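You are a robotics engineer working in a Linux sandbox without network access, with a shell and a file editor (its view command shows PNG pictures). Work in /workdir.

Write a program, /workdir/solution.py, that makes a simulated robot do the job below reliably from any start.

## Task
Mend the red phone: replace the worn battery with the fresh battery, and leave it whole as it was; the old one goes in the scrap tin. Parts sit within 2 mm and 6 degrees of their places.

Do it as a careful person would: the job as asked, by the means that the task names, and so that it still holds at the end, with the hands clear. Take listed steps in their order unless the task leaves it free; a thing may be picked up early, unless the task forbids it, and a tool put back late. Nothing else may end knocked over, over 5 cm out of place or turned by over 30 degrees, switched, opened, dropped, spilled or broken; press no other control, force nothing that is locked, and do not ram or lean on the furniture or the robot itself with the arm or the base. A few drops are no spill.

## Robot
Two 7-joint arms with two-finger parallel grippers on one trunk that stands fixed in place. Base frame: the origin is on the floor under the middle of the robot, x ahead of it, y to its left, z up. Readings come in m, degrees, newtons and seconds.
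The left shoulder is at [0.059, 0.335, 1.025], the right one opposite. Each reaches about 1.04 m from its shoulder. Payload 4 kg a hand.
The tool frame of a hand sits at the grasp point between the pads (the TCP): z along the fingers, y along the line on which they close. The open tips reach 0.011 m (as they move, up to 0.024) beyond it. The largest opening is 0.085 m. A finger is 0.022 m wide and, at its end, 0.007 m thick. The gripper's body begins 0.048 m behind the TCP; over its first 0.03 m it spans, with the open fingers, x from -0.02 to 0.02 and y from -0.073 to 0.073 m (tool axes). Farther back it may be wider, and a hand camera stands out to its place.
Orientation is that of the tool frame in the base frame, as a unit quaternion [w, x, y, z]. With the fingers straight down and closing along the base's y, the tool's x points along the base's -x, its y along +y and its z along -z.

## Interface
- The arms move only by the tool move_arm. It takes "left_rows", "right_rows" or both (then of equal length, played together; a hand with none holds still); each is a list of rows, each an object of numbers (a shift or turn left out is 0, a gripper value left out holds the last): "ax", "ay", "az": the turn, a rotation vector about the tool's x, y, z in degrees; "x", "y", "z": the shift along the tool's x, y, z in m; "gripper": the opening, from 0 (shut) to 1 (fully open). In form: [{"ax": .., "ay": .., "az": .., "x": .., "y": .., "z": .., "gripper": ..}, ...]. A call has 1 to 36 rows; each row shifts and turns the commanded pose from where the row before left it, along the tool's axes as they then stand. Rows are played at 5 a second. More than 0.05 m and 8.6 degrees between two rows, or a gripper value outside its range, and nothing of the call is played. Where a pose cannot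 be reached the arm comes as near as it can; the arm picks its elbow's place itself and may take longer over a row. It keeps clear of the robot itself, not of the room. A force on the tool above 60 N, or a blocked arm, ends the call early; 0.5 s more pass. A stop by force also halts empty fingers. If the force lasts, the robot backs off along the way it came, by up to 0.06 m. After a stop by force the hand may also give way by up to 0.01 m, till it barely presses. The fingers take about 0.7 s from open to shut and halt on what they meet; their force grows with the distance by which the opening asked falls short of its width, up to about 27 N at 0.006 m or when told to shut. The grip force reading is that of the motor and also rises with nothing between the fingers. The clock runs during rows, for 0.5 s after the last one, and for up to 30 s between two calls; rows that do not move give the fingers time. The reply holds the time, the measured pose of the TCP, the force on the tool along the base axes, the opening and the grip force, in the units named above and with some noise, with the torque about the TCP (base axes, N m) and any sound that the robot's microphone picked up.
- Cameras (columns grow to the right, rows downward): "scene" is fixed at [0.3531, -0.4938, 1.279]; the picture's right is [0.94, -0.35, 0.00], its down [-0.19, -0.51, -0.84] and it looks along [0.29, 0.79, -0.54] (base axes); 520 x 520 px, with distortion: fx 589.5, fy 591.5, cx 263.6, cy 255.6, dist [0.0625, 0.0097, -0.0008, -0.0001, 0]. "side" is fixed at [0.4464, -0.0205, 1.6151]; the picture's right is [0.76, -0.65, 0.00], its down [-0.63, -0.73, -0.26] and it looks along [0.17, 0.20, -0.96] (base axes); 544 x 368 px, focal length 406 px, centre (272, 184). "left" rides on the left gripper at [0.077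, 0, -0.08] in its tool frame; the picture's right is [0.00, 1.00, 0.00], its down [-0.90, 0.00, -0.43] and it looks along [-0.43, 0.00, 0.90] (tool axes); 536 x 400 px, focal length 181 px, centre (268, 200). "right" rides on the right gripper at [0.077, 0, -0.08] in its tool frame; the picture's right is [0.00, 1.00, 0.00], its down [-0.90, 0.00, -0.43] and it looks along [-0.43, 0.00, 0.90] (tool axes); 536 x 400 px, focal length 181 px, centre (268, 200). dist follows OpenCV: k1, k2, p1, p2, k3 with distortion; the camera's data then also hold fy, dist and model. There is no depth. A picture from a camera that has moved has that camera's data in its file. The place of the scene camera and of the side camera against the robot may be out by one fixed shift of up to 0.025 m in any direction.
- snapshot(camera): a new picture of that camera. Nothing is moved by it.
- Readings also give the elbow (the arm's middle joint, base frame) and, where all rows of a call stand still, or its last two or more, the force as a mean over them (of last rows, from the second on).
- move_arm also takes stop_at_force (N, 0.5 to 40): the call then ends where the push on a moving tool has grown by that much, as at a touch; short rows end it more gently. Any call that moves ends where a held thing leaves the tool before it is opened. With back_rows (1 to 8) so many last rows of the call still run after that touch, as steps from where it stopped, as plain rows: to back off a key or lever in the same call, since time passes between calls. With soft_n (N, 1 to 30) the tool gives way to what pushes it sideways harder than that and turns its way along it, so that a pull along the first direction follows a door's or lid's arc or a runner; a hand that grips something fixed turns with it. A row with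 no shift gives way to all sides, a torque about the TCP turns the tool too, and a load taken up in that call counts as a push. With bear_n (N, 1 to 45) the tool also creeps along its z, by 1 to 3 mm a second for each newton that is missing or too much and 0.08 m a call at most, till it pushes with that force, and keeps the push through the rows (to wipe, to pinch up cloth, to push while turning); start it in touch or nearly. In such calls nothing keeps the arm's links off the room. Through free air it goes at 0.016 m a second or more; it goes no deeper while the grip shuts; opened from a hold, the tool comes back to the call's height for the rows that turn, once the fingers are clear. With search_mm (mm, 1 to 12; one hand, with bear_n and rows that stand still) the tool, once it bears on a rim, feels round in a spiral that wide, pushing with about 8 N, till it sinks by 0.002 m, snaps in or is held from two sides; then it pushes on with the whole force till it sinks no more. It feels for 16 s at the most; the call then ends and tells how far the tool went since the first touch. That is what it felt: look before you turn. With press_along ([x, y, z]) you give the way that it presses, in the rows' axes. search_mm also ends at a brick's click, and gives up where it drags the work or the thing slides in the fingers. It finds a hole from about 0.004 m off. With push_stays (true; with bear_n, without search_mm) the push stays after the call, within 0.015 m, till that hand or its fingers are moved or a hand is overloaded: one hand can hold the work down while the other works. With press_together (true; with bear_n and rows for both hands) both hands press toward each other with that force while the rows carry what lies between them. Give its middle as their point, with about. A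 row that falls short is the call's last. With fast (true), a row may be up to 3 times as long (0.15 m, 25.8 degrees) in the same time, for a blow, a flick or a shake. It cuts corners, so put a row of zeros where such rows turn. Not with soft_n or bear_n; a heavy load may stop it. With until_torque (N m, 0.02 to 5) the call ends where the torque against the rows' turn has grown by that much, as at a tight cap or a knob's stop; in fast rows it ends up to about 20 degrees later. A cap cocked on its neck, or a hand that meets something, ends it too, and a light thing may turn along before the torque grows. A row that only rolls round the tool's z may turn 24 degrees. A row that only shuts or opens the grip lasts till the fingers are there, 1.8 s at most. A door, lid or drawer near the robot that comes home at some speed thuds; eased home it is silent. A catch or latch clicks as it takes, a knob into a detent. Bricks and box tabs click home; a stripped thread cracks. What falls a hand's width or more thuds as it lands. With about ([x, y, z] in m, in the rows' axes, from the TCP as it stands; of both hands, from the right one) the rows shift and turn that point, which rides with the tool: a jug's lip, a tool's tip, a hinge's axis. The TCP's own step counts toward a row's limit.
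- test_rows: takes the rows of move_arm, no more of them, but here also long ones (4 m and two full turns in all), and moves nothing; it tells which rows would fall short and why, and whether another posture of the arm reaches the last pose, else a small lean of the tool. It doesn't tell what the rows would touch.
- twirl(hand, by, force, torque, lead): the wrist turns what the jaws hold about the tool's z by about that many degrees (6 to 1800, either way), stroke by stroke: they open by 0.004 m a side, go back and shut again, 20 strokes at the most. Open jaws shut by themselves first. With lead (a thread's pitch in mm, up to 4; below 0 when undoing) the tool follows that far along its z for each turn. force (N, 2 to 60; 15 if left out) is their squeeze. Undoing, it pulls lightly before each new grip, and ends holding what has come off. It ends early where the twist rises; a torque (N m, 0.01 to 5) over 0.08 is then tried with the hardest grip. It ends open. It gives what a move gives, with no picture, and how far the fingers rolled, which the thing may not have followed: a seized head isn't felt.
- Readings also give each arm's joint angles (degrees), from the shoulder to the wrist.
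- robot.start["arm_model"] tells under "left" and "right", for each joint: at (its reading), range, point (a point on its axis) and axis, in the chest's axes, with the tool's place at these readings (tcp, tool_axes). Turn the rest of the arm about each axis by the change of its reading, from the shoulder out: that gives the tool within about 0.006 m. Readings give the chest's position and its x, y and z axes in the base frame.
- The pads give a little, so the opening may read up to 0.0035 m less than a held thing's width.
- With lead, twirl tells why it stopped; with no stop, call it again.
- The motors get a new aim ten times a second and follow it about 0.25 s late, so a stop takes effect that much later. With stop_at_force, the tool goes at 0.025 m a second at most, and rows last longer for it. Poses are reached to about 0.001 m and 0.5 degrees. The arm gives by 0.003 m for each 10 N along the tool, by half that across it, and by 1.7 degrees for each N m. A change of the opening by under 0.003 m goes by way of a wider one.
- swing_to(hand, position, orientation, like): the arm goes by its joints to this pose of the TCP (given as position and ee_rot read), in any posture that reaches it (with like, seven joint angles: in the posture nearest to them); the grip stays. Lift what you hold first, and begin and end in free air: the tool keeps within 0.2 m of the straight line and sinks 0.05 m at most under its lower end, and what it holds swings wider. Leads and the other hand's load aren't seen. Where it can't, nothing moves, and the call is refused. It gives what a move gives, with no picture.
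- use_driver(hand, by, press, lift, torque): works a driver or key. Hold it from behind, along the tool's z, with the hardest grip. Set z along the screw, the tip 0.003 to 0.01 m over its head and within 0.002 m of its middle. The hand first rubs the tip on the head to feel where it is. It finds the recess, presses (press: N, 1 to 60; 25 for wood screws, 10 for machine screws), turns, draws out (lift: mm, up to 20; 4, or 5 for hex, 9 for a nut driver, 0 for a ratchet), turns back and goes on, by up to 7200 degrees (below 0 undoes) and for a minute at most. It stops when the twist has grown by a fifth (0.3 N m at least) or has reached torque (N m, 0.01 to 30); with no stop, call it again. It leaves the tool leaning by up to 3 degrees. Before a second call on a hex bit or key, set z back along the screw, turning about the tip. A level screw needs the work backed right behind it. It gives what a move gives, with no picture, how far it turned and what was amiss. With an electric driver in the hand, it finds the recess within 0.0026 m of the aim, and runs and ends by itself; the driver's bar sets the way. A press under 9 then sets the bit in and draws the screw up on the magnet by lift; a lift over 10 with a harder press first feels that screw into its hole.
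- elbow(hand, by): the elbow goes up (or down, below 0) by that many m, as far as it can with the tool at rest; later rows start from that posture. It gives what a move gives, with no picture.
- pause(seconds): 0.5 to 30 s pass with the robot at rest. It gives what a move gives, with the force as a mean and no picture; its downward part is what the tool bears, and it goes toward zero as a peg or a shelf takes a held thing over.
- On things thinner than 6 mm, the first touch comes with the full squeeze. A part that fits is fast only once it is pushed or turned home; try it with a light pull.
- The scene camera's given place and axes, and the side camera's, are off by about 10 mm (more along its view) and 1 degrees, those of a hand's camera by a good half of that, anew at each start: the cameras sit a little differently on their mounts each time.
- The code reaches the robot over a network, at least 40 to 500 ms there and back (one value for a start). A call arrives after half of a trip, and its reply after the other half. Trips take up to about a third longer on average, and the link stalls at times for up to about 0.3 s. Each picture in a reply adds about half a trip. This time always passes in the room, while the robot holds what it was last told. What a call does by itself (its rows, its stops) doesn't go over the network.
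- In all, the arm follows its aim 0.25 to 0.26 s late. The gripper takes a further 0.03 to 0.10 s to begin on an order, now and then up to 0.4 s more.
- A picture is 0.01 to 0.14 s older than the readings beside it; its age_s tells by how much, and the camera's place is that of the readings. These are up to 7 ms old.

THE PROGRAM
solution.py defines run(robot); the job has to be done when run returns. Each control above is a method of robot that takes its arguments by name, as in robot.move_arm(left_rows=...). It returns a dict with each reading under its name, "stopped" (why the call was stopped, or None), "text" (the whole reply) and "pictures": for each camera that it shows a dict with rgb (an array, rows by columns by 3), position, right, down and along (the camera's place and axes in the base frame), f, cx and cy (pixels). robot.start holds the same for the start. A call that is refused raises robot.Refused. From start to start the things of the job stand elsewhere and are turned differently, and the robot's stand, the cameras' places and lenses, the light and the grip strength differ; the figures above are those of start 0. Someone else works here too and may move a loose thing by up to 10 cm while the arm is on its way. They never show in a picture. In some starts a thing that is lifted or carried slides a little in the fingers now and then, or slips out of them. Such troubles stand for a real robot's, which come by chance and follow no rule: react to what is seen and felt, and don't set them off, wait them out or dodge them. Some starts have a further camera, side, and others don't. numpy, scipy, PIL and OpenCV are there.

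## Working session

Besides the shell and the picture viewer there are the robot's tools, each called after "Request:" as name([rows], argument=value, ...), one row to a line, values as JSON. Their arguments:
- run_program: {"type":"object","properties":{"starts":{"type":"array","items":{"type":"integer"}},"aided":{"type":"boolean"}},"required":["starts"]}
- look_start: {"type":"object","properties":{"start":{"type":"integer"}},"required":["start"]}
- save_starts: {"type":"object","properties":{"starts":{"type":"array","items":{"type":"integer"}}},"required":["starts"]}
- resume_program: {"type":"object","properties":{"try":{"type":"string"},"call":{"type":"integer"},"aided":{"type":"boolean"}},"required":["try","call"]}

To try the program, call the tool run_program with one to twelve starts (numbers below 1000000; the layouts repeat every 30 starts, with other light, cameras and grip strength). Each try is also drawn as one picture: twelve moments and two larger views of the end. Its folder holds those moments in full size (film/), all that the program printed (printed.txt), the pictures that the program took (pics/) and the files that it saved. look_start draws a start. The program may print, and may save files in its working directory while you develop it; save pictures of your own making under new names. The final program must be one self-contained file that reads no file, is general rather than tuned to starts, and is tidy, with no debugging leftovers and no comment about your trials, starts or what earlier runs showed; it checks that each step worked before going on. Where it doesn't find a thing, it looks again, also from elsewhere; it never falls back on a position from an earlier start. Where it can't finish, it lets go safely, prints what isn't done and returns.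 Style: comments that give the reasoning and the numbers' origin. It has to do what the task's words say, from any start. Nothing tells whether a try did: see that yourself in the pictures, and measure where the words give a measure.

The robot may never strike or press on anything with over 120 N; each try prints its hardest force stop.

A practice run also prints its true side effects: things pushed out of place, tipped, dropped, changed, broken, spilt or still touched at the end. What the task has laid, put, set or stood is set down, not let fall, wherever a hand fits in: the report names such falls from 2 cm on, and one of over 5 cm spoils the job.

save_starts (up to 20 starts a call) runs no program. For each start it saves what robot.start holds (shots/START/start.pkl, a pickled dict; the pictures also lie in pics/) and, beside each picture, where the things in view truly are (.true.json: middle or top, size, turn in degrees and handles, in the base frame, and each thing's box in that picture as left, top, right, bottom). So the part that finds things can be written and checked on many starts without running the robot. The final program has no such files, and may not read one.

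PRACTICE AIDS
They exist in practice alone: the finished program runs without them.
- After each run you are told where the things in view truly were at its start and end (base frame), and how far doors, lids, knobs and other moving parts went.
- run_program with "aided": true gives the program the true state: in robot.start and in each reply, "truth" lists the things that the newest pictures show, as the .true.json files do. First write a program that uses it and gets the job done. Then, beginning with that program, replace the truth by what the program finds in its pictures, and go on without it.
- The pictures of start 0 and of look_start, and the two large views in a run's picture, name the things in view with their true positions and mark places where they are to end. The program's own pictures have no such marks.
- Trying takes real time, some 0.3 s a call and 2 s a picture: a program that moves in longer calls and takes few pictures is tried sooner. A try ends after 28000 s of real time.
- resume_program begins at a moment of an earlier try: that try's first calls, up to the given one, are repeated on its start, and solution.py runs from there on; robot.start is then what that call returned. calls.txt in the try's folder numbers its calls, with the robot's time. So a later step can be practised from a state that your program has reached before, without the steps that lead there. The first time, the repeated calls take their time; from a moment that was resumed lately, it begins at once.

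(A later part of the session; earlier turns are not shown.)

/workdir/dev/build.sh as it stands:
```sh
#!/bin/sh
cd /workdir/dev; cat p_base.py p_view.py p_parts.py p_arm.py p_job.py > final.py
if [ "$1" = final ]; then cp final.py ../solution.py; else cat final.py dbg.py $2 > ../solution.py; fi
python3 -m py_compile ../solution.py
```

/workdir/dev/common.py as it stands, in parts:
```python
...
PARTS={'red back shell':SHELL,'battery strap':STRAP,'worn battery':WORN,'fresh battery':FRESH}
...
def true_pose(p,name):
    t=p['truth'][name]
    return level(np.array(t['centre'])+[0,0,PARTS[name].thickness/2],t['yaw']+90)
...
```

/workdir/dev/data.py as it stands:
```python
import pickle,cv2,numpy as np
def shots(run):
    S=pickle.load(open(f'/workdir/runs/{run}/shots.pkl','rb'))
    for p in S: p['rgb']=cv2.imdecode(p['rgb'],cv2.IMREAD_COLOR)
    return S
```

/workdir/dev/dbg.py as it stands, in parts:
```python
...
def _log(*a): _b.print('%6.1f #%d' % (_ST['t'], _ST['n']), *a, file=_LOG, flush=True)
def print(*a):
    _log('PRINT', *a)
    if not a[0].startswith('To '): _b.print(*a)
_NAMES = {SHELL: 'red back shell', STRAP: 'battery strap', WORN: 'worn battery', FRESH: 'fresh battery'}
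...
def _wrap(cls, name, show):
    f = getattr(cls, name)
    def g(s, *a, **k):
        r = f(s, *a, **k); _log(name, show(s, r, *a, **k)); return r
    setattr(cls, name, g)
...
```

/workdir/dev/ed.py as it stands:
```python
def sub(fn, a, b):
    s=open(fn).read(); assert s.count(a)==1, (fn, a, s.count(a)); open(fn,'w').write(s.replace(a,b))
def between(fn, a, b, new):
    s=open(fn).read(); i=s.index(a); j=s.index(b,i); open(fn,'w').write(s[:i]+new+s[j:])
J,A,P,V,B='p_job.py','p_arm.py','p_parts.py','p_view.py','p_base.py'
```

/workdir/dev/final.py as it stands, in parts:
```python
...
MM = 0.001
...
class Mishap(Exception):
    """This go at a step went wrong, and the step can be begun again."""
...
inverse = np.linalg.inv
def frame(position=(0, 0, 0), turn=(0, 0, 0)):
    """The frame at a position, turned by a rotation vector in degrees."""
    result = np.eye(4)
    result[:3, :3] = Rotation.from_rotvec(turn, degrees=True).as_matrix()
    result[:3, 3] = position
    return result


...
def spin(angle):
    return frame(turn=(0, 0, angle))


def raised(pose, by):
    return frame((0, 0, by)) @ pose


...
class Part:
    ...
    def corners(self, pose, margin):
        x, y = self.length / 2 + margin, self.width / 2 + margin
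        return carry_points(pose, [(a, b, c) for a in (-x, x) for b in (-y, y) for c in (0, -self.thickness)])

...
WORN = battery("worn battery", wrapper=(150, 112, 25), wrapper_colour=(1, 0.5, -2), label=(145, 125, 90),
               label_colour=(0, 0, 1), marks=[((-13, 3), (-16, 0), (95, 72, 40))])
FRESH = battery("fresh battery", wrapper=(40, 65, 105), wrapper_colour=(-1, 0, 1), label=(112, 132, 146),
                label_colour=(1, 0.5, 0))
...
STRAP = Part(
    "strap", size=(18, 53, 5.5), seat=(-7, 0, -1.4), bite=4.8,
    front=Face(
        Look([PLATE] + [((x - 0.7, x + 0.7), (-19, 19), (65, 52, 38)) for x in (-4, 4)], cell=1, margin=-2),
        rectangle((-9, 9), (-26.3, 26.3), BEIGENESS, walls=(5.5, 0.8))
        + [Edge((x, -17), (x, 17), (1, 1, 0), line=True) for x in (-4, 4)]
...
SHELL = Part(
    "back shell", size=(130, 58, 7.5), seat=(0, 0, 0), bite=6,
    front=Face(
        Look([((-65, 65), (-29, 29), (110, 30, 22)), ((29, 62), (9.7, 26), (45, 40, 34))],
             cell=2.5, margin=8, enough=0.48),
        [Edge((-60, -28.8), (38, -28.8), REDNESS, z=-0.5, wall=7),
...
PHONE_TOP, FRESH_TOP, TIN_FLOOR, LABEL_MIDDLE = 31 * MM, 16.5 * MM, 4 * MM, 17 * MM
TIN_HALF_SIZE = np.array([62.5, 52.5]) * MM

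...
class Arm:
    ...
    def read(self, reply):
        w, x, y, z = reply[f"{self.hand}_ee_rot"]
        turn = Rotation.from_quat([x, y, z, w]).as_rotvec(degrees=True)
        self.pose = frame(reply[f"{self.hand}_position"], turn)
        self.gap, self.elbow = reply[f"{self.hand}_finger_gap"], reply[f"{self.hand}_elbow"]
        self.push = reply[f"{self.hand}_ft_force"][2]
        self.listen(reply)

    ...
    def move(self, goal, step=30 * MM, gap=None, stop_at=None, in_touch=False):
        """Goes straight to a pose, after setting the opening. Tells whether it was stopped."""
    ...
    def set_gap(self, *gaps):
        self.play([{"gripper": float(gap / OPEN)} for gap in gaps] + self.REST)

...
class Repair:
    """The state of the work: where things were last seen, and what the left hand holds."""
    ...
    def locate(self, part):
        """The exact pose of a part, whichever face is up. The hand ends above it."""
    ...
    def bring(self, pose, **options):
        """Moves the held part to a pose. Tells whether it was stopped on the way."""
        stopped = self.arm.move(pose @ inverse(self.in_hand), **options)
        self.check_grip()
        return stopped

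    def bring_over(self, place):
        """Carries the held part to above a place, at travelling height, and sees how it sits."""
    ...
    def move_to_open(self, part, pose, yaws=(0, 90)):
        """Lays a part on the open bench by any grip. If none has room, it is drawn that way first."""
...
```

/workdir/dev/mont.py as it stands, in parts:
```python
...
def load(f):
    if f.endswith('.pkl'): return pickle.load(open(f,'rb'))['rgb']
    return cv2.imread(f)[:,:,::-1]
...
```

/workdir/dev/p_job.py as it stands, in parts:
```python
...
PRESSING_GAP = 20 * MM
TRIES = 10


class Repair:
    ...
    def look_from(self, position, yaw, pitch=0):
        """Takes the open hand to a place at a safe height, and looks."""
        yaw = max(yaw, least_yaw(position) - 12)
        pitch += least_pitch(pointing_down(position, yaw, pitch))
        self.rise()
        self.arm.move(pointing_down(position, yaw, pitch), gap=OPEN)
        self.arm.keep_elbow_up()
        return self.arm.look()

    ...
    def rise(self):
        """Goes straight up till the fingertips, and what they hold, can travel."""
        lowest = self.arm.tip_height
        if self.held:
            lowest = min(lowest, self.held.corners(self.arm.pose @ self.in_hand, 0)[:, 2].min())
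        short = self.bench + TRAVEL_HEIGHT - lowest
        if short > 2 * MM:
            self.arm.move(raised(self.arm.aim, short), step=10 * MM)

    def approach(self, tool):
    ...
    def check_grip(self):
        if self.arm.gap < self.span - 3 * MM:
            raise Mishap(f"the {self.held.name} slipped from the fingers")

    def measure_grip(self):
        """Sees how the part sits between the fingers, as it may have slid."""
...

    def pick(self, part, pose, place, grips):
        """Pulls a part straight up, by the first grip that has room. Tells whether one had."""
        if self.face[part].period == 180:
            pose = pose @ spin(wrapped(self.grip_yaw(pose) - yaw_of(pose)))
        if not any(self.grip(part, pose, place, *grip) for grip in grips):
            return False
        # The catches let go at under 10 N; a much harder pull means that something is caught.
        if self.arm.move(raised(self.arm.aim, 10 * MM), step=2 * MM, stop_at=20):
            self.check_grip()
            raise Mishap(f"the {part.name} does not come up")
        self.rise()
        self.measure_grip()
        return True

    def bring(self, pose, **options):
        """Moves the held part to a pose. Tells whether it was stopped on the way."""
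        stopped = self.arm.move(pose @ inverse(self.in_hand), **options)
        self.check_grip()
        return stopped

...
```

```bash
cd /workdir/dev; python3 - <<'EOF'
from ed import *
sub(J, '''        """Goes straight up till the fingertips, and what they hold, can travel."""''', '''        """Goes straight up till the fingertips, and what they hold, can travel. Tells whether they caught."""''')
sub(J, '''        if short > 2 * MM:
            self.arm.move(raised(self.arm.aim, short), step=10 * MM)
''', '''        return short > 2 * MM and self.arm.move(raised(self.arm.aim, short), step=10 * MM, stop_at=CAUGHT)
''')
sub(J, '''TRIES = 10
''', '''# The parts' catches let go at under 10 N; a much harder pull means that something is caught.
CAUGHT = 20
TRIES = 10
''')
between(J, "        # The catches let go at under 10 N; a much harder", "        self.measure_grip()\n        return True", '''        shifts = [shift for shift in (self.way_clear(part, pose), (0, 0, 10 * MM)) if np.any(shift)]
        pulls = (self.arm.move(frame(shift) @ self.arm.aim, step=2 * MM, stop_at=CAUGHT) for shift in shifts)
        if any(pulls) or self.rise():
            self.check_grip()
            raise Mishap(f"the {part.name} does not come up")
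''')
sub(J, '''    def pick(self, part, pose, place, grips):
        """Pulls a part straight up, by''', '''    def way_clear(self, part, pose):
        """The shift that brings a part 4 mm out from under the phone, whose sides overhang the jig."""
        x, y, z = part.corners(inverse(self.phone) @ pose, 0).T
        side, beneath = np.sign(y.mean()), (np.abs(x) < SHELL.length / 2) & (z < -PHONE_THICKNESS)
        return side * self.phone[:3, 1] * np.max(SHELL.width / 2 + 4 * MM - side * y[beneath], initial=0)

    def pick(self, part, pose, place, grips):
        """Pulls a part straight up, by''')
sub(J, '''        """Moves the held part to a pose. Tells whether it was stopped on the way."""
        stopped = self.arm.move(pose @ inverse(self.in_hand), **options)
        self.check_grip()
''', '''        """Moves the held part to a pose. Tells whether it met the touch that was asked for."""
        stopped = self.arm.move(pose @ inverse(self.in_hand), **options)
        self.check_grip()
        if stopped and "stop_at" not in options:
            raise Mishap(f"the {self.held.name} met something on its way")
''')
sub(J, '''                self.rise()
                self.arm.move(raised(origin, self.arm.aim[2, 3] - origin[2, 3]))
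''', '''                self.rise()
                self.arm.move(raised(origin, self.arm.aim[2, 3] - origin[2, 3]), stop_at=CAUGHT)
''')
sub(P, '''TIN_HALF_SIZE = np''', '''PHONE_THICKNESS = 12 * MM
TIN_HALF_SIZE = np''')
EOF
python3 - <<'EOF'
import json,glob
f=sorted(glob.glob('/workdir/shots/*/pics/*.true.json')+glob.glob('/workdir/shots/*/*.true.json'))[0]
t=json.load(open(f)); t=t['things'] if isinstance(t,dict) else t
for x in t:
    if 'phone' in x['name'] or 'shell' in x['name']: print(x)
EOF
grep -n "bring_over" -A9 p_job.py | sed -n 1,12p
```

```text
{'name': 'red phone body', 'centre': [0.678, 0.05, 0.765], 'size': [0.058, 0.13, 0.009], 'yaw': -90.0, 'tilt': 0, 'foot_top_z': [0.76, 0.769], 'box': [161, 221, 193, 243]}
{'name': 'red back shell', 'centre': [0.678, 0.05, 0.768], 'size': [0.058, 0.13, 0.008], 'yaw': -90.0, 'tilt': 0, 'foot_top_z': [0.764, 0.771], 'box': [160, 222, 192, 256]}
{'name': 'blue phone', 'centre': [0.585, -0.256, 0.756], 'size': [0.058, 0.13, 0.008], 'yaw': -90.0, 'tilt': 0, 'foot_top_z': [0.752, 0.76], 'box': [0, 181, 62, 235]}
{'name': 'red phone leaflet', 'centre': [0.866, 0.135, 0.885], 'size': [0.42, 0.136, 0.29], 'yaw': -92.0, 'tilt': 0, 'foot_top_z': [0.74, 1.03], 'box': [97, 274, 313, 400]}
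332:    def bring_over(self, place):
333-        """Carries the held part to above a place, at travelling height, and sees how it sits."""
334-        self.rise()
335-        here, height = self.arm.pose @ self.in_hand, self.bench + TRAVEL_HEIGHT + self.held.thickness
336-        # A part that slips askew over the phone's edge lands badly, so it is turned clear of the phone.
337-        near, far = sorted((here, place), key=lambda pose: distance(pose, self.phone))
338-        if distance(near, self.phone) < 20 * MM and abs(wrapped(yaw_of(far) - yaw_of(near), 180)) > 20:
339-            self.bring(self.facing(level((*far[:2, 3], height), yaw_of(self.phone)), inverse(self.in_hand)))
340-        self.bring(raised(place, height - place[2, 3]))
341-        self.measure_grip()
--
370:        self.bring_over(place)
```

```bash
cd /workdir/dev; python3 - <<'EOF'
from ed import *
sub(P, "PHONE_THICKNESS = 12 * MM\n", "")
between(J, "        side, beneath = np.sign", "    def pick(", '''        # The closed phone is 11 mm thick.
        inmost = min(y[(np.abs(x) < SHELL.length / 2) & (z < -11 * MM)], key=abs, default=SHELL.width)
        return np.sign(inmost) * max(0, SHELL.width / 2 + 4 * MM - abs(inmost)) * self.phone[:3, 1]

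''')
EOF
cat > mkres.py <<'EOF'
# usage: mkres.py run n first_step  -> res.py, a harness that goes on from that call
exec(open('/workdir/dev/common.py').read())
run,n,first=sys.argv[1],int(sys.argv[2]),int(sys.argv[3])
S=[p for p in shots(run) if p['n']<=n]; p=S[-1]; seen={}
for q in S+[x for x in shots(run) if x['n']>n][:1]:
    for name in PARTS:
        if name in q['truth']: seen[name]=true_pose(q,name).tolist()
open('res.py','w').write(f'''
def _ready(s):
    s.arm.camera.mount = np.array({p['mount'].tolist()}); s.arm.camera.stated = np.array({p['stated'].tolist()})
    s.phone = np.array({p['phone'].tolist()}); s.bench = {float(p['bench'])}
    s.last_seen = {{k: np.array({seen}[n]) for k, n in _NAMES.items()}}
Repair.get_ready = _ready
_order = [(SHELL, 'lay_aside'), (STRAP, 'lay_aside'), (WORN, 'scrap'), (FRESH, 'put_on'), (STRAP, 'put_on'), (SHELL, 'put_on')][:{first}]
def _skip(name):
    f = getattr(Repair, name)
    setattr(Repair, name, lambda s, part: None if (part, name) in _order else f(s, part))
for _n in ('lay_aside', 'scrap', 'put_on'): _skip(_n)
''')
EOF
./build.sh dev; python3 mkres.py 033_start36 145 3; ./build.sh dev res.py; awk '/ #?14[0-9] |^14[0-9] |^15[0-9] /' ../runs/033_start36/calls.txt | tr '\n' ';'
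```

```text
140 288.4 s move_arm;141 290.8 s move_arm;142 292.5 s move_arm;143 292.6 s snapshot;144 294.4 s move_arm;145 295.5 s move_arm;146 296.7 s move_arm;147 296.9 s snapshot;148 298.6 s move_arm;149 302.2 s move_arm;150 302.3 s snapshot;151 311.3 s move_arm;152 311.5 s snapshot;153 318.8 s move_arm;154 319.0 s snapshot;155 324.9 s move_arm;156 325.1 s snapshot;157 328.4 s move_arm;158 328.6 s snapshot;159 330.4 s move_arm;
```

Request:
resume_program(try="033_start36", call=148, aided=true)

```text
start 36: the program crashed; ended at 297 s after 0 calls; force stops 0; side effects: none; picture: runs/034_start36/film.png
truly, at the start (base frame, m): red phone body middle [0.678, 0.1, 0.765], turned -90.0 degrees; fresh battery middle [0.715, 0.005, 0.754], turned -101.0 degrees; red back shell middle [0.678, 0.1, 0.768], turned -90.0 degrees; tin top [0.699, 0.254, 0.744], turned -101.0 degrees; new screen middle [0.585, -0.114, 0.753], turned -90.0 degrees; blue phone middle [0.585, -0.206, 0.756], turned -90.0 degrees; scrap tin middle [0.699, 0.254, 0.755], turned -101.0 degrees; press parts mat middle [0.662, -0.16, 0.746], turned -90.0 degrees; pressure plate middle [0.739, -0.114, 0.756], turned -90.0 degrees; battery mat middle [0.715, 0.005, 0.746], turned -101.0 degrees; yellow rubber pad middle [0.739, -0.206, 0.754], turned -90.0 degrees
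truly, at the end (base frame, m): red phone body middle [0.678, 0.1, 0.765], turned -90.0 degrees; fresh battery middle [0.692, 0.055, 0.758], turned -90.0 degrees; battery strap middle [0.581, 0.166, 0.743], turned -2.0 degrees; red back shell middle [0.579, 0.002, 0.744], turned -90.0 degrees; worn battery middle [0.698, 0.254, 0.746], turned -90.0 degrees; tin top [0.699, 0.254, 0.744], turned -101.0 degrees; battery mat middle [0.715, 0.005, 0.746], turned -101.0 degrees; scrap tin middle [0.699, 0.254, 0.755], turned -101.0 degrees; red phone leaflet middle [0.874, 0.21, 0.885], turned -90.0 degrees; pressure plate middle [0.739, -0.114, 0.756], turned -90.0 degrees; new screen middle [0.585, -0.114, 0.753], turned -90.0 degrees; press parts mat middle [0.662, -0.16, 0.746], turned -90.0 degrees; yellow rubber pad middle [0.739, -0.206, 0.754], turned -90.0 degrees; blue phone middle [0.585, -0.206, 0.756], turned -90.0 degrees
Traceback (most recent call last):
  File "solution.py", line 1319, in run
    try: _run(_Proxy(robot))
         ~~~~^^^^^^^^^^^^^^^
  File "solution.py", line 1227, in run
    repair = Repair(robot)
  File "solution.py", line 1314, in _i
    def _i(s, robot): _init(s, robot); _ST['rep'] = s
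                      ~~~~~^^^^^^^^^^
  File "solution.py", line 743, in __init__
    self.robot, self.arm = robot, Arm(robot, "left")
                                  ~~~^^^^^^^^^^^^^^^
  File "solution.py", line 637, in __init__
    self.camera = Camera(robot.start["pictures"][hand], self.pose)
                         ~~~~~~~~~~~~~~~~~~~~~~~^^^^^^
KeyError: 'left'
```

```bash
cd /workdir/runs; d=$(ls -d 034*); head -40 $d/log.txt | cut -c1-170
```

```text
   0.0 #0 end; elbow max 0 cpu 0
```

```bash
cd /workdir/dev; cat >> mkres.py <<'EOF'
open('res.py','a').write('''
_run2 = run
def run(robot):
    robot.start['pictures'] = robot.snapshot(camera='left')['pictures']; _run2(robot)
''')
EOF
python3 mkres.py 033_start36 145 3; ./build.sh dev res.py; sed -n '168,182p' ../runs/033_start36/calls.txt | tr '\n' ';'
```

```text
168 351.1 s move_arm;169 354.8 s move_arm;170 358.3 s move_arm;171 358.4 s snapshot;172 361.2 s move_arm;173 362.7 s move_arm;174 364.4 s move_arm;175 367.0 s move_arm;176 369.5 s move_arm;177 371.8 s move_arm;178 372.0 s snapshot;179 374.5 s move_arm;180 376.8 s move_arm;181 377.0 s snapshot;182 379.9 s move_arm;
```

Request:
resume_program(try="033_start36", call=148, aided=true)

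```text
start 36: the program ran to its end; ended at 515 s after 115 calls; force stops 0; side effects: none; picture: runs/035_start36/film.png
truly, at the start (base frame, m): red phone body middle [0.678, 0.1, 0.765], turned -90.0 degrees; fresh battery middle [0.715, 0.005, 0.754], turned -101.0 degrees; red back shell middle [0.678, 0.1, 0.768], turned -90.0 degrees; tin top [0.699, 0.254, 0.744], turned -101.0 degrees; new screen middle [0.585, -0.114, 0.753], turned -90.0 degrees; blue phone middle [0.585, -0.206, 0.756], turned -90.0 degrees; scrap tin middle [0.699, 0.254, 0.755], turned -101.0 degrees; press parts mat middle [0.662, -0.16, 0.746], turned -90.0 degrees; pressure plate middle [0.739, -0.114, 0.756], turned -90.0 degrees; battery mat middle [0.715, 0.005, 0.746], turned -101.0 degrees; yellow rubber pad middle [0.739, -0.206, 0.754], turned -90.0 degrees
truly, at the end (base frame, m): red phone body middle [0.678, 0.1, 0.765], turned -90.0 degrees; red back shell middle [0.678, 0.1, 0.768], turned -90.0 degrees; worn battery middle [0.698, 0.254, 0.746], turned -90.0 degrees; tin top [0.699, 0.254, 0.744], turned -101.0 degrees; scrap tin middle [0.699, 0.254, 0.755], turned -101.0 degrees; battery mat middle [0.715, 0.005, 0.746], turned -101.0 degrees; red phone leaflet middle [0.874, 0.21, 0.885], turned -90.0 degrees; new screen middle [0.585, -0.114, 0.753], turned -90.0 degrees; blue phone middle [0.585, -0.206, 0.756], turned -90.0 degrees; pressure plate middle [0.739, -0.114, 0.756], turned -90.0 degrees; press parts mat middle [0.662, -0.16, 0.746], turned -90.0 degrees; yellow rubber pad middle [0.739, -0.206, 0.754], turned -90.0 degrees
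The phone is mended.
```

```bash
cd /workdir/runs; d=$(ls -d 035*); head -32 $d/log.txt | cut -c1-170
```

```text
   0.0 #0 == put_on fresh battery () elbow max 0
 300.2 #1 elbow [0.4098, 0.1594, 1.1865]
 300.2 #2 elbow 
 311.3 #3 elbow [0.4144, 0.1812, 1.1972]
 314.0 #6 measure from (692.0 50.0 750.2 y1.0 t0.0) -> (692.2 54.0 758.8 y-0.0 t31.1)true(692 55 760.2 y0 t32)
 320.9 #10 locate_tin (697.9 255.3 743.5 y-10.0 t0.0) {'top': [0.699, 0.254, 0.744], 'yaw': -101.0}
 320.9 #10 spot (542.3 99.7 744.0 y0.2 t0.0)
 332.2 #14 reach_round True span 60 goal (692.3 51.5 777.9 y90.3 t7.1) deeper 0.2 F -1.0
 334.6 #15 set_gap 60.0 at (691.5 50.9 778.1 y90.3 t7.0) tips 757.6 F [-0.3, 0.3, 0.1]
 339.4 #18 measure_grip (692.9 55.6 795.1 y0.3 t33.0) true(693 56 796.2 y1 t32) hand [-0.9 -0.2 20.3]
 342.4 #20 measure_grip (539.0 99.0 784.6 y0.2 t0.0) true(539 99 786.2 y0 t1) hand [-0.9 -0.2 20.3]
 347.2 #22       move_arm ['stopped in row 6 '] [0.5425, 0.1079, 0.7625] [-0.9, -0.2, 0.4] 0.06
 347.2 #22 height_over -0.2 at (542.5 99.8 743.9 y0.2 t0.1) F 0.4
 348.9 #23 set_gap 68.7 at (542.5 107.9 762.5 y89.9 t25.9) tips 742.2 F [-0.4, 0.3, 0.2]
 356.3 #26 see (543.0 99.9 743.9 y0.2 t1.7)true(542 100 744.2 y0 t0)
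 363.5 #30 measure from (542.5 99.8 743.9 y0.2 t0.0) -> (542.8 100.1 743.8 y0.3 t0.0)true(542 100 744.2 y0 t0)
 372.8 #34 reach_round True span 45 goal (542.8 100.1 761.6 y0.3 t0.0) deeper -0.3 F 0.8
 375.3 #35 set_gap 45.1 at (544.2 99.4 762.1 y0.3 t0.4) tips 740.0 F [-0.3, 0.2, -0.2]
 380.2 #38 measure_grip (541.6 101.4 782.3 y0.4 t0.0) true(541 101 783.2 y0 t0) hand [ 1.4  0.  18.4]
 382.7 #40 measure_grip (670.2 100.0 783.2 y0.3 t0.0) true(670 100 784.2 y0 t0) hand [ 1.3  0.  18.5]
 384.7 #42 measure_grip (671.6 99.2 776.4 y0.3 t0.0) true(671 99 777.2 y0 t0) hand [ 1.3  0.  18.4]
 388.8 #44       move_arm ['heard: snap', 'stopped in row 8 '] [0.6727, 0.0999, 0.7856] [-0.2, 0.1, -1.2] 0.0451
 390.5 #45 set_gap 52.9 at (672.8 99.9 786.2 y-0.2 t0.5) tips 765.3 F [0.1, -0.2, 1.0]
 397.9 #49       move_arm ['stopped in row 7 '] [0.6711, 0.0997, 0.7923] [0.7, 0.2, 0.5] 0.02
 401.7 #51 press_on 0.1 over, latched 1
 404.0 #53 see (671.7 99.8 767.1 y-0.3 t2.3)true(671 100 768.2 y0 t0)
 404.0 #53 == put_on strap () elbow max 0.3036
 410.6 #57 measure from (581.0 166.0 745.8 y92.0 t0.0) -> (581.1 165.6 745.6 y88.7 t0.0)true(581 166 745.8 y88 t0)
 425.9 #65 reach_round True span 53 goal (581.1 165.6 761.3 y88.7 t0.0) deeper 0.4 F 0.3
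 428.6 #66 set_gap 53.2 at (581.8 165.6 761.2 y88.8 t0.1) tips 740.6 F [-0.8, -0.3, 0.6]
 433.6 #69 measure_grip (580.1 165.1 784.0 y88.7 t0.0) true(580 165 784.8 y88 t0) hand [-1.   0.  16.7]
 439.6 #72 measure_grip (672.9 100.9 786.0 y-0.7 t0.0) true(672 101 786.8 y0 t0) hand [-1.2  0.1 16.7]
```

```bash
cd /workdir/dev; cp res.py res2.py; cat >> res2.py <<'EOF'
_put = Repair.put_on
def _under(s, part):
    if part is FRESH and 'done' not in _ST:
        _ST['done'] = 1
        s.move_to_open(part, s.locate(part)); pose = s.locate(part)
        place = s.phone @ frame((0.0, 0.056, -PHONE_TOP + 0.0105))
        assert s.pick(part, pose, place, [(spin(90), part.length)])
        s.bring_over(place); s.bring(raised(place, 0.004), step=0.005, stop_at=4)
        s.bring(raised(place, 0.001) @ frame((0, -0.008, 0)), step=0.002, stop_at=4)
        s.held = None; s.last_seen[part] = place; s.arm.set_gap(0.068); s.rise(); _log('PLACED')
    _put(s, part)
Repair.put_on = _under
_wrap(Repair, 'way_clear', lambda s, r, *a: np.round(r * 1000, 1))
EOF
./build.sh dev res2.py
```

```text
(no output)
```

Request:
resume_program(try="033_start36", call=148, aided=true)

```text
start 36: the program crashed; ended at 374 s after 35 calls; force stops 0; side effects: none; picture: runs/036_start36/film.png
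truly, at the start (base frame, m): red phone body middle [0.678, 0.1, 0.765], turned -90.0 degrees; fresh battery middle [0.715, 0.005, 0.754], turned -101.0 degrees; red back shell middle [0.678, 0.1, 0.768], turned -90.0 degrees; tin top [0.699, 0.254, 0.744], turned -101.0 degrees; new screen middle [0.585, -0.114, 0.753], turned -90.0 degrees; blue phone middle [0.585, -0.206, 0.756], turned -90.0 degrees; scrap tin middle [0.699, 0.254, 0.755], turned -101.0 degrees; press parts mat middle [0.662, -0.16, 0.746], turned -90.0 degrees; pressure plate middle [0.739, -0.114, 0.756], turned -90.0 degrees; battery mat middle [0.715, 0.005, 0.746], turned -101.0 degrees; yellow rubber pad middle [0.739, -0.206, 0.754], turned -90.0 degrees
truly, at the end (base frame, m): red phone body middle [0.678, 0.1, 0.765], turned -90.0 degrees; fresh battery middle [0.543, 0.106, 0.742], turned -90.0 degrees; battery strap middle [0.581, 0.166, 0.743], turned -2.0 degrees; red back shell middle [0.579, 0.002, 0.744], turned -90.0 degrees; worn battery middle [0.698, 0.254, 0.746], turned -90.0 degrees; tin top [0.699, 0.254, 0.744], turned -101.0 degrees; battery mat middle [0.715, 0.005, 0.746], turned -101.0 degrees; scrap tin middle [0.699, 0.254, 0.755], turned -101.0 degrees; new screen middle [0.585, -0.114, 0.753], turned -90.0 degrees; press parts mat middle [0.662, -0.16, 0.746], turned -90.0 degrees; pressure plate middle [0.739, -0.114, 0.756], turned -90.0 degrees; blue phone middle [0.585, -0.206, 0.756], turned -90.0 degrees; red phone leaflet middle [0.874, 0.21, 0.885], turned -90.0 degrees; yellow rubber pad middle [0.739, -0.206, 0.754], turned -90.0 degrees
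Traceback (most recent call last):
  File "solution.py", line 1336, in run
    robot.start['pictures'] = robot.snapshot(camera='left')['pictures']; _run2(robot)
                                                                         ~~~~~^^^^^^^
  File "solution.py", line 1319, in run
    try: _run(_Proxy(robot))
         ~~~~^^^^^^^^^^^^^^^
  File "solution.py", line 1240, in run
    step(part)
    ~~~~^^^^^^
  File "solution.py", line 1343, in _under
    assert s.pick(part, pose, place, [(spin(90), part.length)])
           ~~~~~~^^^^^^^^^^^^^^^^^^^^^^^^^^^^^^^^^^^^^^^^^^^^^^
AssertionError
```

```bash
cd /workdir/runs; d=$(ls -d 036*); sed -n '/PLACED/,$p' $d/log.txt | head -24 | cut -c1-170
```

```text
(no output)
```

```bash
cd /workdir/runs; d=$(ls -d 036*); tail -12 $d/log.txt | cut -c1-190
```

```text
 331.7 #14 reach_round True span 60 goal (692.4 51.5 777.9 y90.1 t7.1) deeper 0.3 F -1.0
 334.2 #15 set_gap 60.1 at (691.9 50.6 777.8 y90.4 t7.2) tips 757.3 F [0.4, -0.6, -0.5]
 334.2 #15 way_clear [ 0. -0. -0.]
 338.9 #18 measure_grip (692.3 56.4 795.7 y0.0 t33.8) true(692 57 797.2 y0 t32) hand [-1.3 -0.1 19.9]
 341.9 #20 measure_grip (539.8 104.7 783.2 y0.1 t0.0) true(540 105 784.2 y0 t2) hand [-1.2 -0.1 20. ]
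 346.8 #22       move_arm ['stopped in row 6 '] [0.5428, 0.1133, 0.7627] [-0.8, -0.1, 0.3] 0.0601
 346.8 #22 height_over 0.2 at (542.7 105.5 744.2 y0.2 t0.1) F 0.3
 348.4 #23 set_gap 68.7 at (542.8 113.2 762.7 y90.2 t26.5) tips 742.2 F [-0.1, 0.2, -0.9]
 355.9 #26 see (543.0 105.8 744.2 y0.5 t1.7)true(543 106 744.2 y0 t0)
 362.9 #30 measure from (542.7 105.5 744.2 y0.2 t0.0) -> (543.0 105.7 744.2 y0.3 t0.0)true(543 106 744.2 y0 t0)
 374.3 #34 reach_round False span 60 goal (543.0 105.7 759.0 y90.3 t0.0) deeper -1.6 F 3.4
 374.3 #34 end; elbow max 0.309 cpu 11
```

```bash
cd /workdir/dev; sed -i 's/s.move_to_open(part, s.locate(part)); pose = s.locate(part)/pose = s.locate(part); spot = level((0.530, 0.105, s.bench + 0.0045), 0); s.pick(part, pose, spot, part.grips(pose, part.front)); s.set_down(spot); pose = s.locate(part)/' res2.py; ./build.sh dev res2.py
```

```text
(no output)
```

Request:
resume_program(try="033_start36", call=148, aided=true)

```text
start 36: the program ran to its end; ended at 620 s after 168 calls; force stops 0; side effects: none; picture: runs/037_start36/film.png
truly, at the start (base frame, m): red phone body middle [0.678, 0.1, 0.765], turned -90.0 degrees; fresh battery middle [0.715, 0.005, 0.754], turned -101.0 degrees; red back shell middle [0.678, 0.1, 0.768], turned -90.0 degrees; tin top [0.699, 0.254, 0.744], turned -101.0 degrees; new screen middle [0.585, -0.114, 0.753], turned -90.0 degrees; blue phone middle [0.585, -0.206, 0.756], turned -90.0 degrees; scrap tin middle [0.699, 0.254, 0.755], turned -101.0 degrees; press parts mat middle [0.662, -0.16, 0.746], turned -90.0 degrees; pressure plate middle [0.739, -0.114, 0.756], turned -90.0 degrees; battery mat middle [0.715, 0.005, 0.746], turned -101.0 degrees; yellow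 rubber pad middle [0.739, -0.206, 0.754], turned -90.0 degrees
truly, at the end (base frame, m): red phone body middle [0.678, 0.1, 0.765], turned -90.0 degrees; red back shell middle [0.678, 0.1, 0.768], turned -90.0 degrees; worn battery middle [0.698, 0.254, 0.746], turned -90.0 degrees; tin top [0.699, 0.254, 0.744], turned -101.0 degrees; scrap tin middle [0.699, 0.254, 0.755], turned -101.0 degrees; battery mat middle [0.715, 0.005, 0.746], turned -101.0 degrees; red phone leaflet middle [0.874, 0.21, 0.885], turned -90.0 degrees; new screen middle [0.585, -0.114, 0.753], turned -90.0 degrees; blue phone middle [0.585, -0.206, 0.756], turned -90.0 degrees; pressure plate middle [0.739, -0.114, 0.756], turned -90.0 degrees; press parts mat middle [0.662, -0.16, 0.746], turned -90.0 degrees; yellow rubber pad middle [0.739, -0.206, 0.754], turned -90.0 degrees
The phone is mended.
```

```bash
cd /workdir/runs; d=$(ls -d 037*); sed -n '/PLACED/,$p' $d/log.txt | head -24 | cut -c1-170
```

```text
 390.3 #43 PLACED
 390.3 #43 == put_on fresh battery () elbow max 0.3211
 401.7 #49 measure from (678.2 156.1 750.0 y0.2 t0.0) -> (679.4 149.3 748.2 y-0.1 t11.9)true(679 149 749.2 y0 t12)
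 409.4 #53       move_arm ['stopped in row 3 '] [0.6795, 0.1535, 0.7776] [0.3, -0.8, 0.4] 0.0537
 409.4 #53 reach_round False span 45 goal (679.5 152.9 765.5 y-0.1 t11.9) deeper -11.9 F 0.4
 418.3 #58 locate_tin (697.9 255.3 743.5 y-10.0 t0.0) {'top': [0.699, 0.254, 0.744], 'yaw': -101.0}
 418.3 #58 spot (540.3 99.7 744.0 y0.2 t0.0)
 427.8 #62       move_arm ['stopped in row 4 '] [0.68, 0.1534, 0.7776] [0.0, -2.2, 0.5] 0.0537
 427.8 #62 reach_round False span 45 goal (679.5 152.9 765.5 y-0.1 t11.9) deeper -11.9 F 0.5
 443.6 #69 reach_round True span 60 goal (679.5 150.6 764.1 y89.8 t5.9) deeper 0.5 F -0.5
 446.2 #70 set_gap 60.0 at (680.0 150.2 764.4 y89.8 t5.9) tips 744.3 F [0.1, 1.0, 2.2]
 446.2 #70 way_clear [-0.  7.  0.]
 453.2 #74 measure_grip (680.3 157.2 787.0 y-0.5 t12.0) true(680 156 789.2 y0 t12) hand [-1.3 -0.1 17.1]
 456.0 #76 measure_grip (540.5 100.0 783.0 y0.1 t0.0) true(540 99 784.2 y1 t1) hand [-1.3 -0.1 17.1]
 460.9 #78       move_arm ['stopped in row 7 '] [0.5404, 0.097, 0.7607] [0.3, -0.6, 0.5] 0.06
 460.9 #78 height_over -0.1 at (540.2 100.1 743.9 y0.1 t0.0) F 0.5
 462.5 #79 set_gap 68.8 at (540.4 97.1 760.7 y90.5 t6.1) tips 742.3 F [0.5, -0.4, -0.4]
 469.6 #82 see (540.8 99.3 743.9 y0.8 t1.9)true(540 99 744.2 y1 t0)
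 476.6 #86 measure from (540.2 100.1 743.9 y0.1 t0.0) -> (541.0 99.5 743.6 y0.5 t0.0)true(540 99 744.2 y1 t0)
 485.7 #90 reach_round True span 45 goal (541.0 99.5 761.3 y0.5 t0.0) deeper 0.3 F 0.6
 488.2 #91 set_gap 44.9 at (540.7 99.2 761.8 y0.5 t0.2) tips 739.8 F [-0.7, -0.4, 2.7]
 488.2 #91 way_clear [-0.  0.  0.]
 493.1 #94 measure_grip (541.5 100.1 783.2 y0.6 t0.0) true(541 100 784.2 y0 t0) hand [-0.2  0.  18.3]
 495.7 #96 measure_grip (670.5 99.2 787.0 y-0.0 t0.0) true(670 99 787.2 y0 t0) hand [-0.2  0.  18.3]
```

```bash
cd /workdir/dev; ./build.sh dev; awk 'length>120{print FILENAME": "FNR": "length}' p_*.py; python3 -m pyflakes final.py 2>&1 | head
```

```text
python3.13: No module named pyflakes
```

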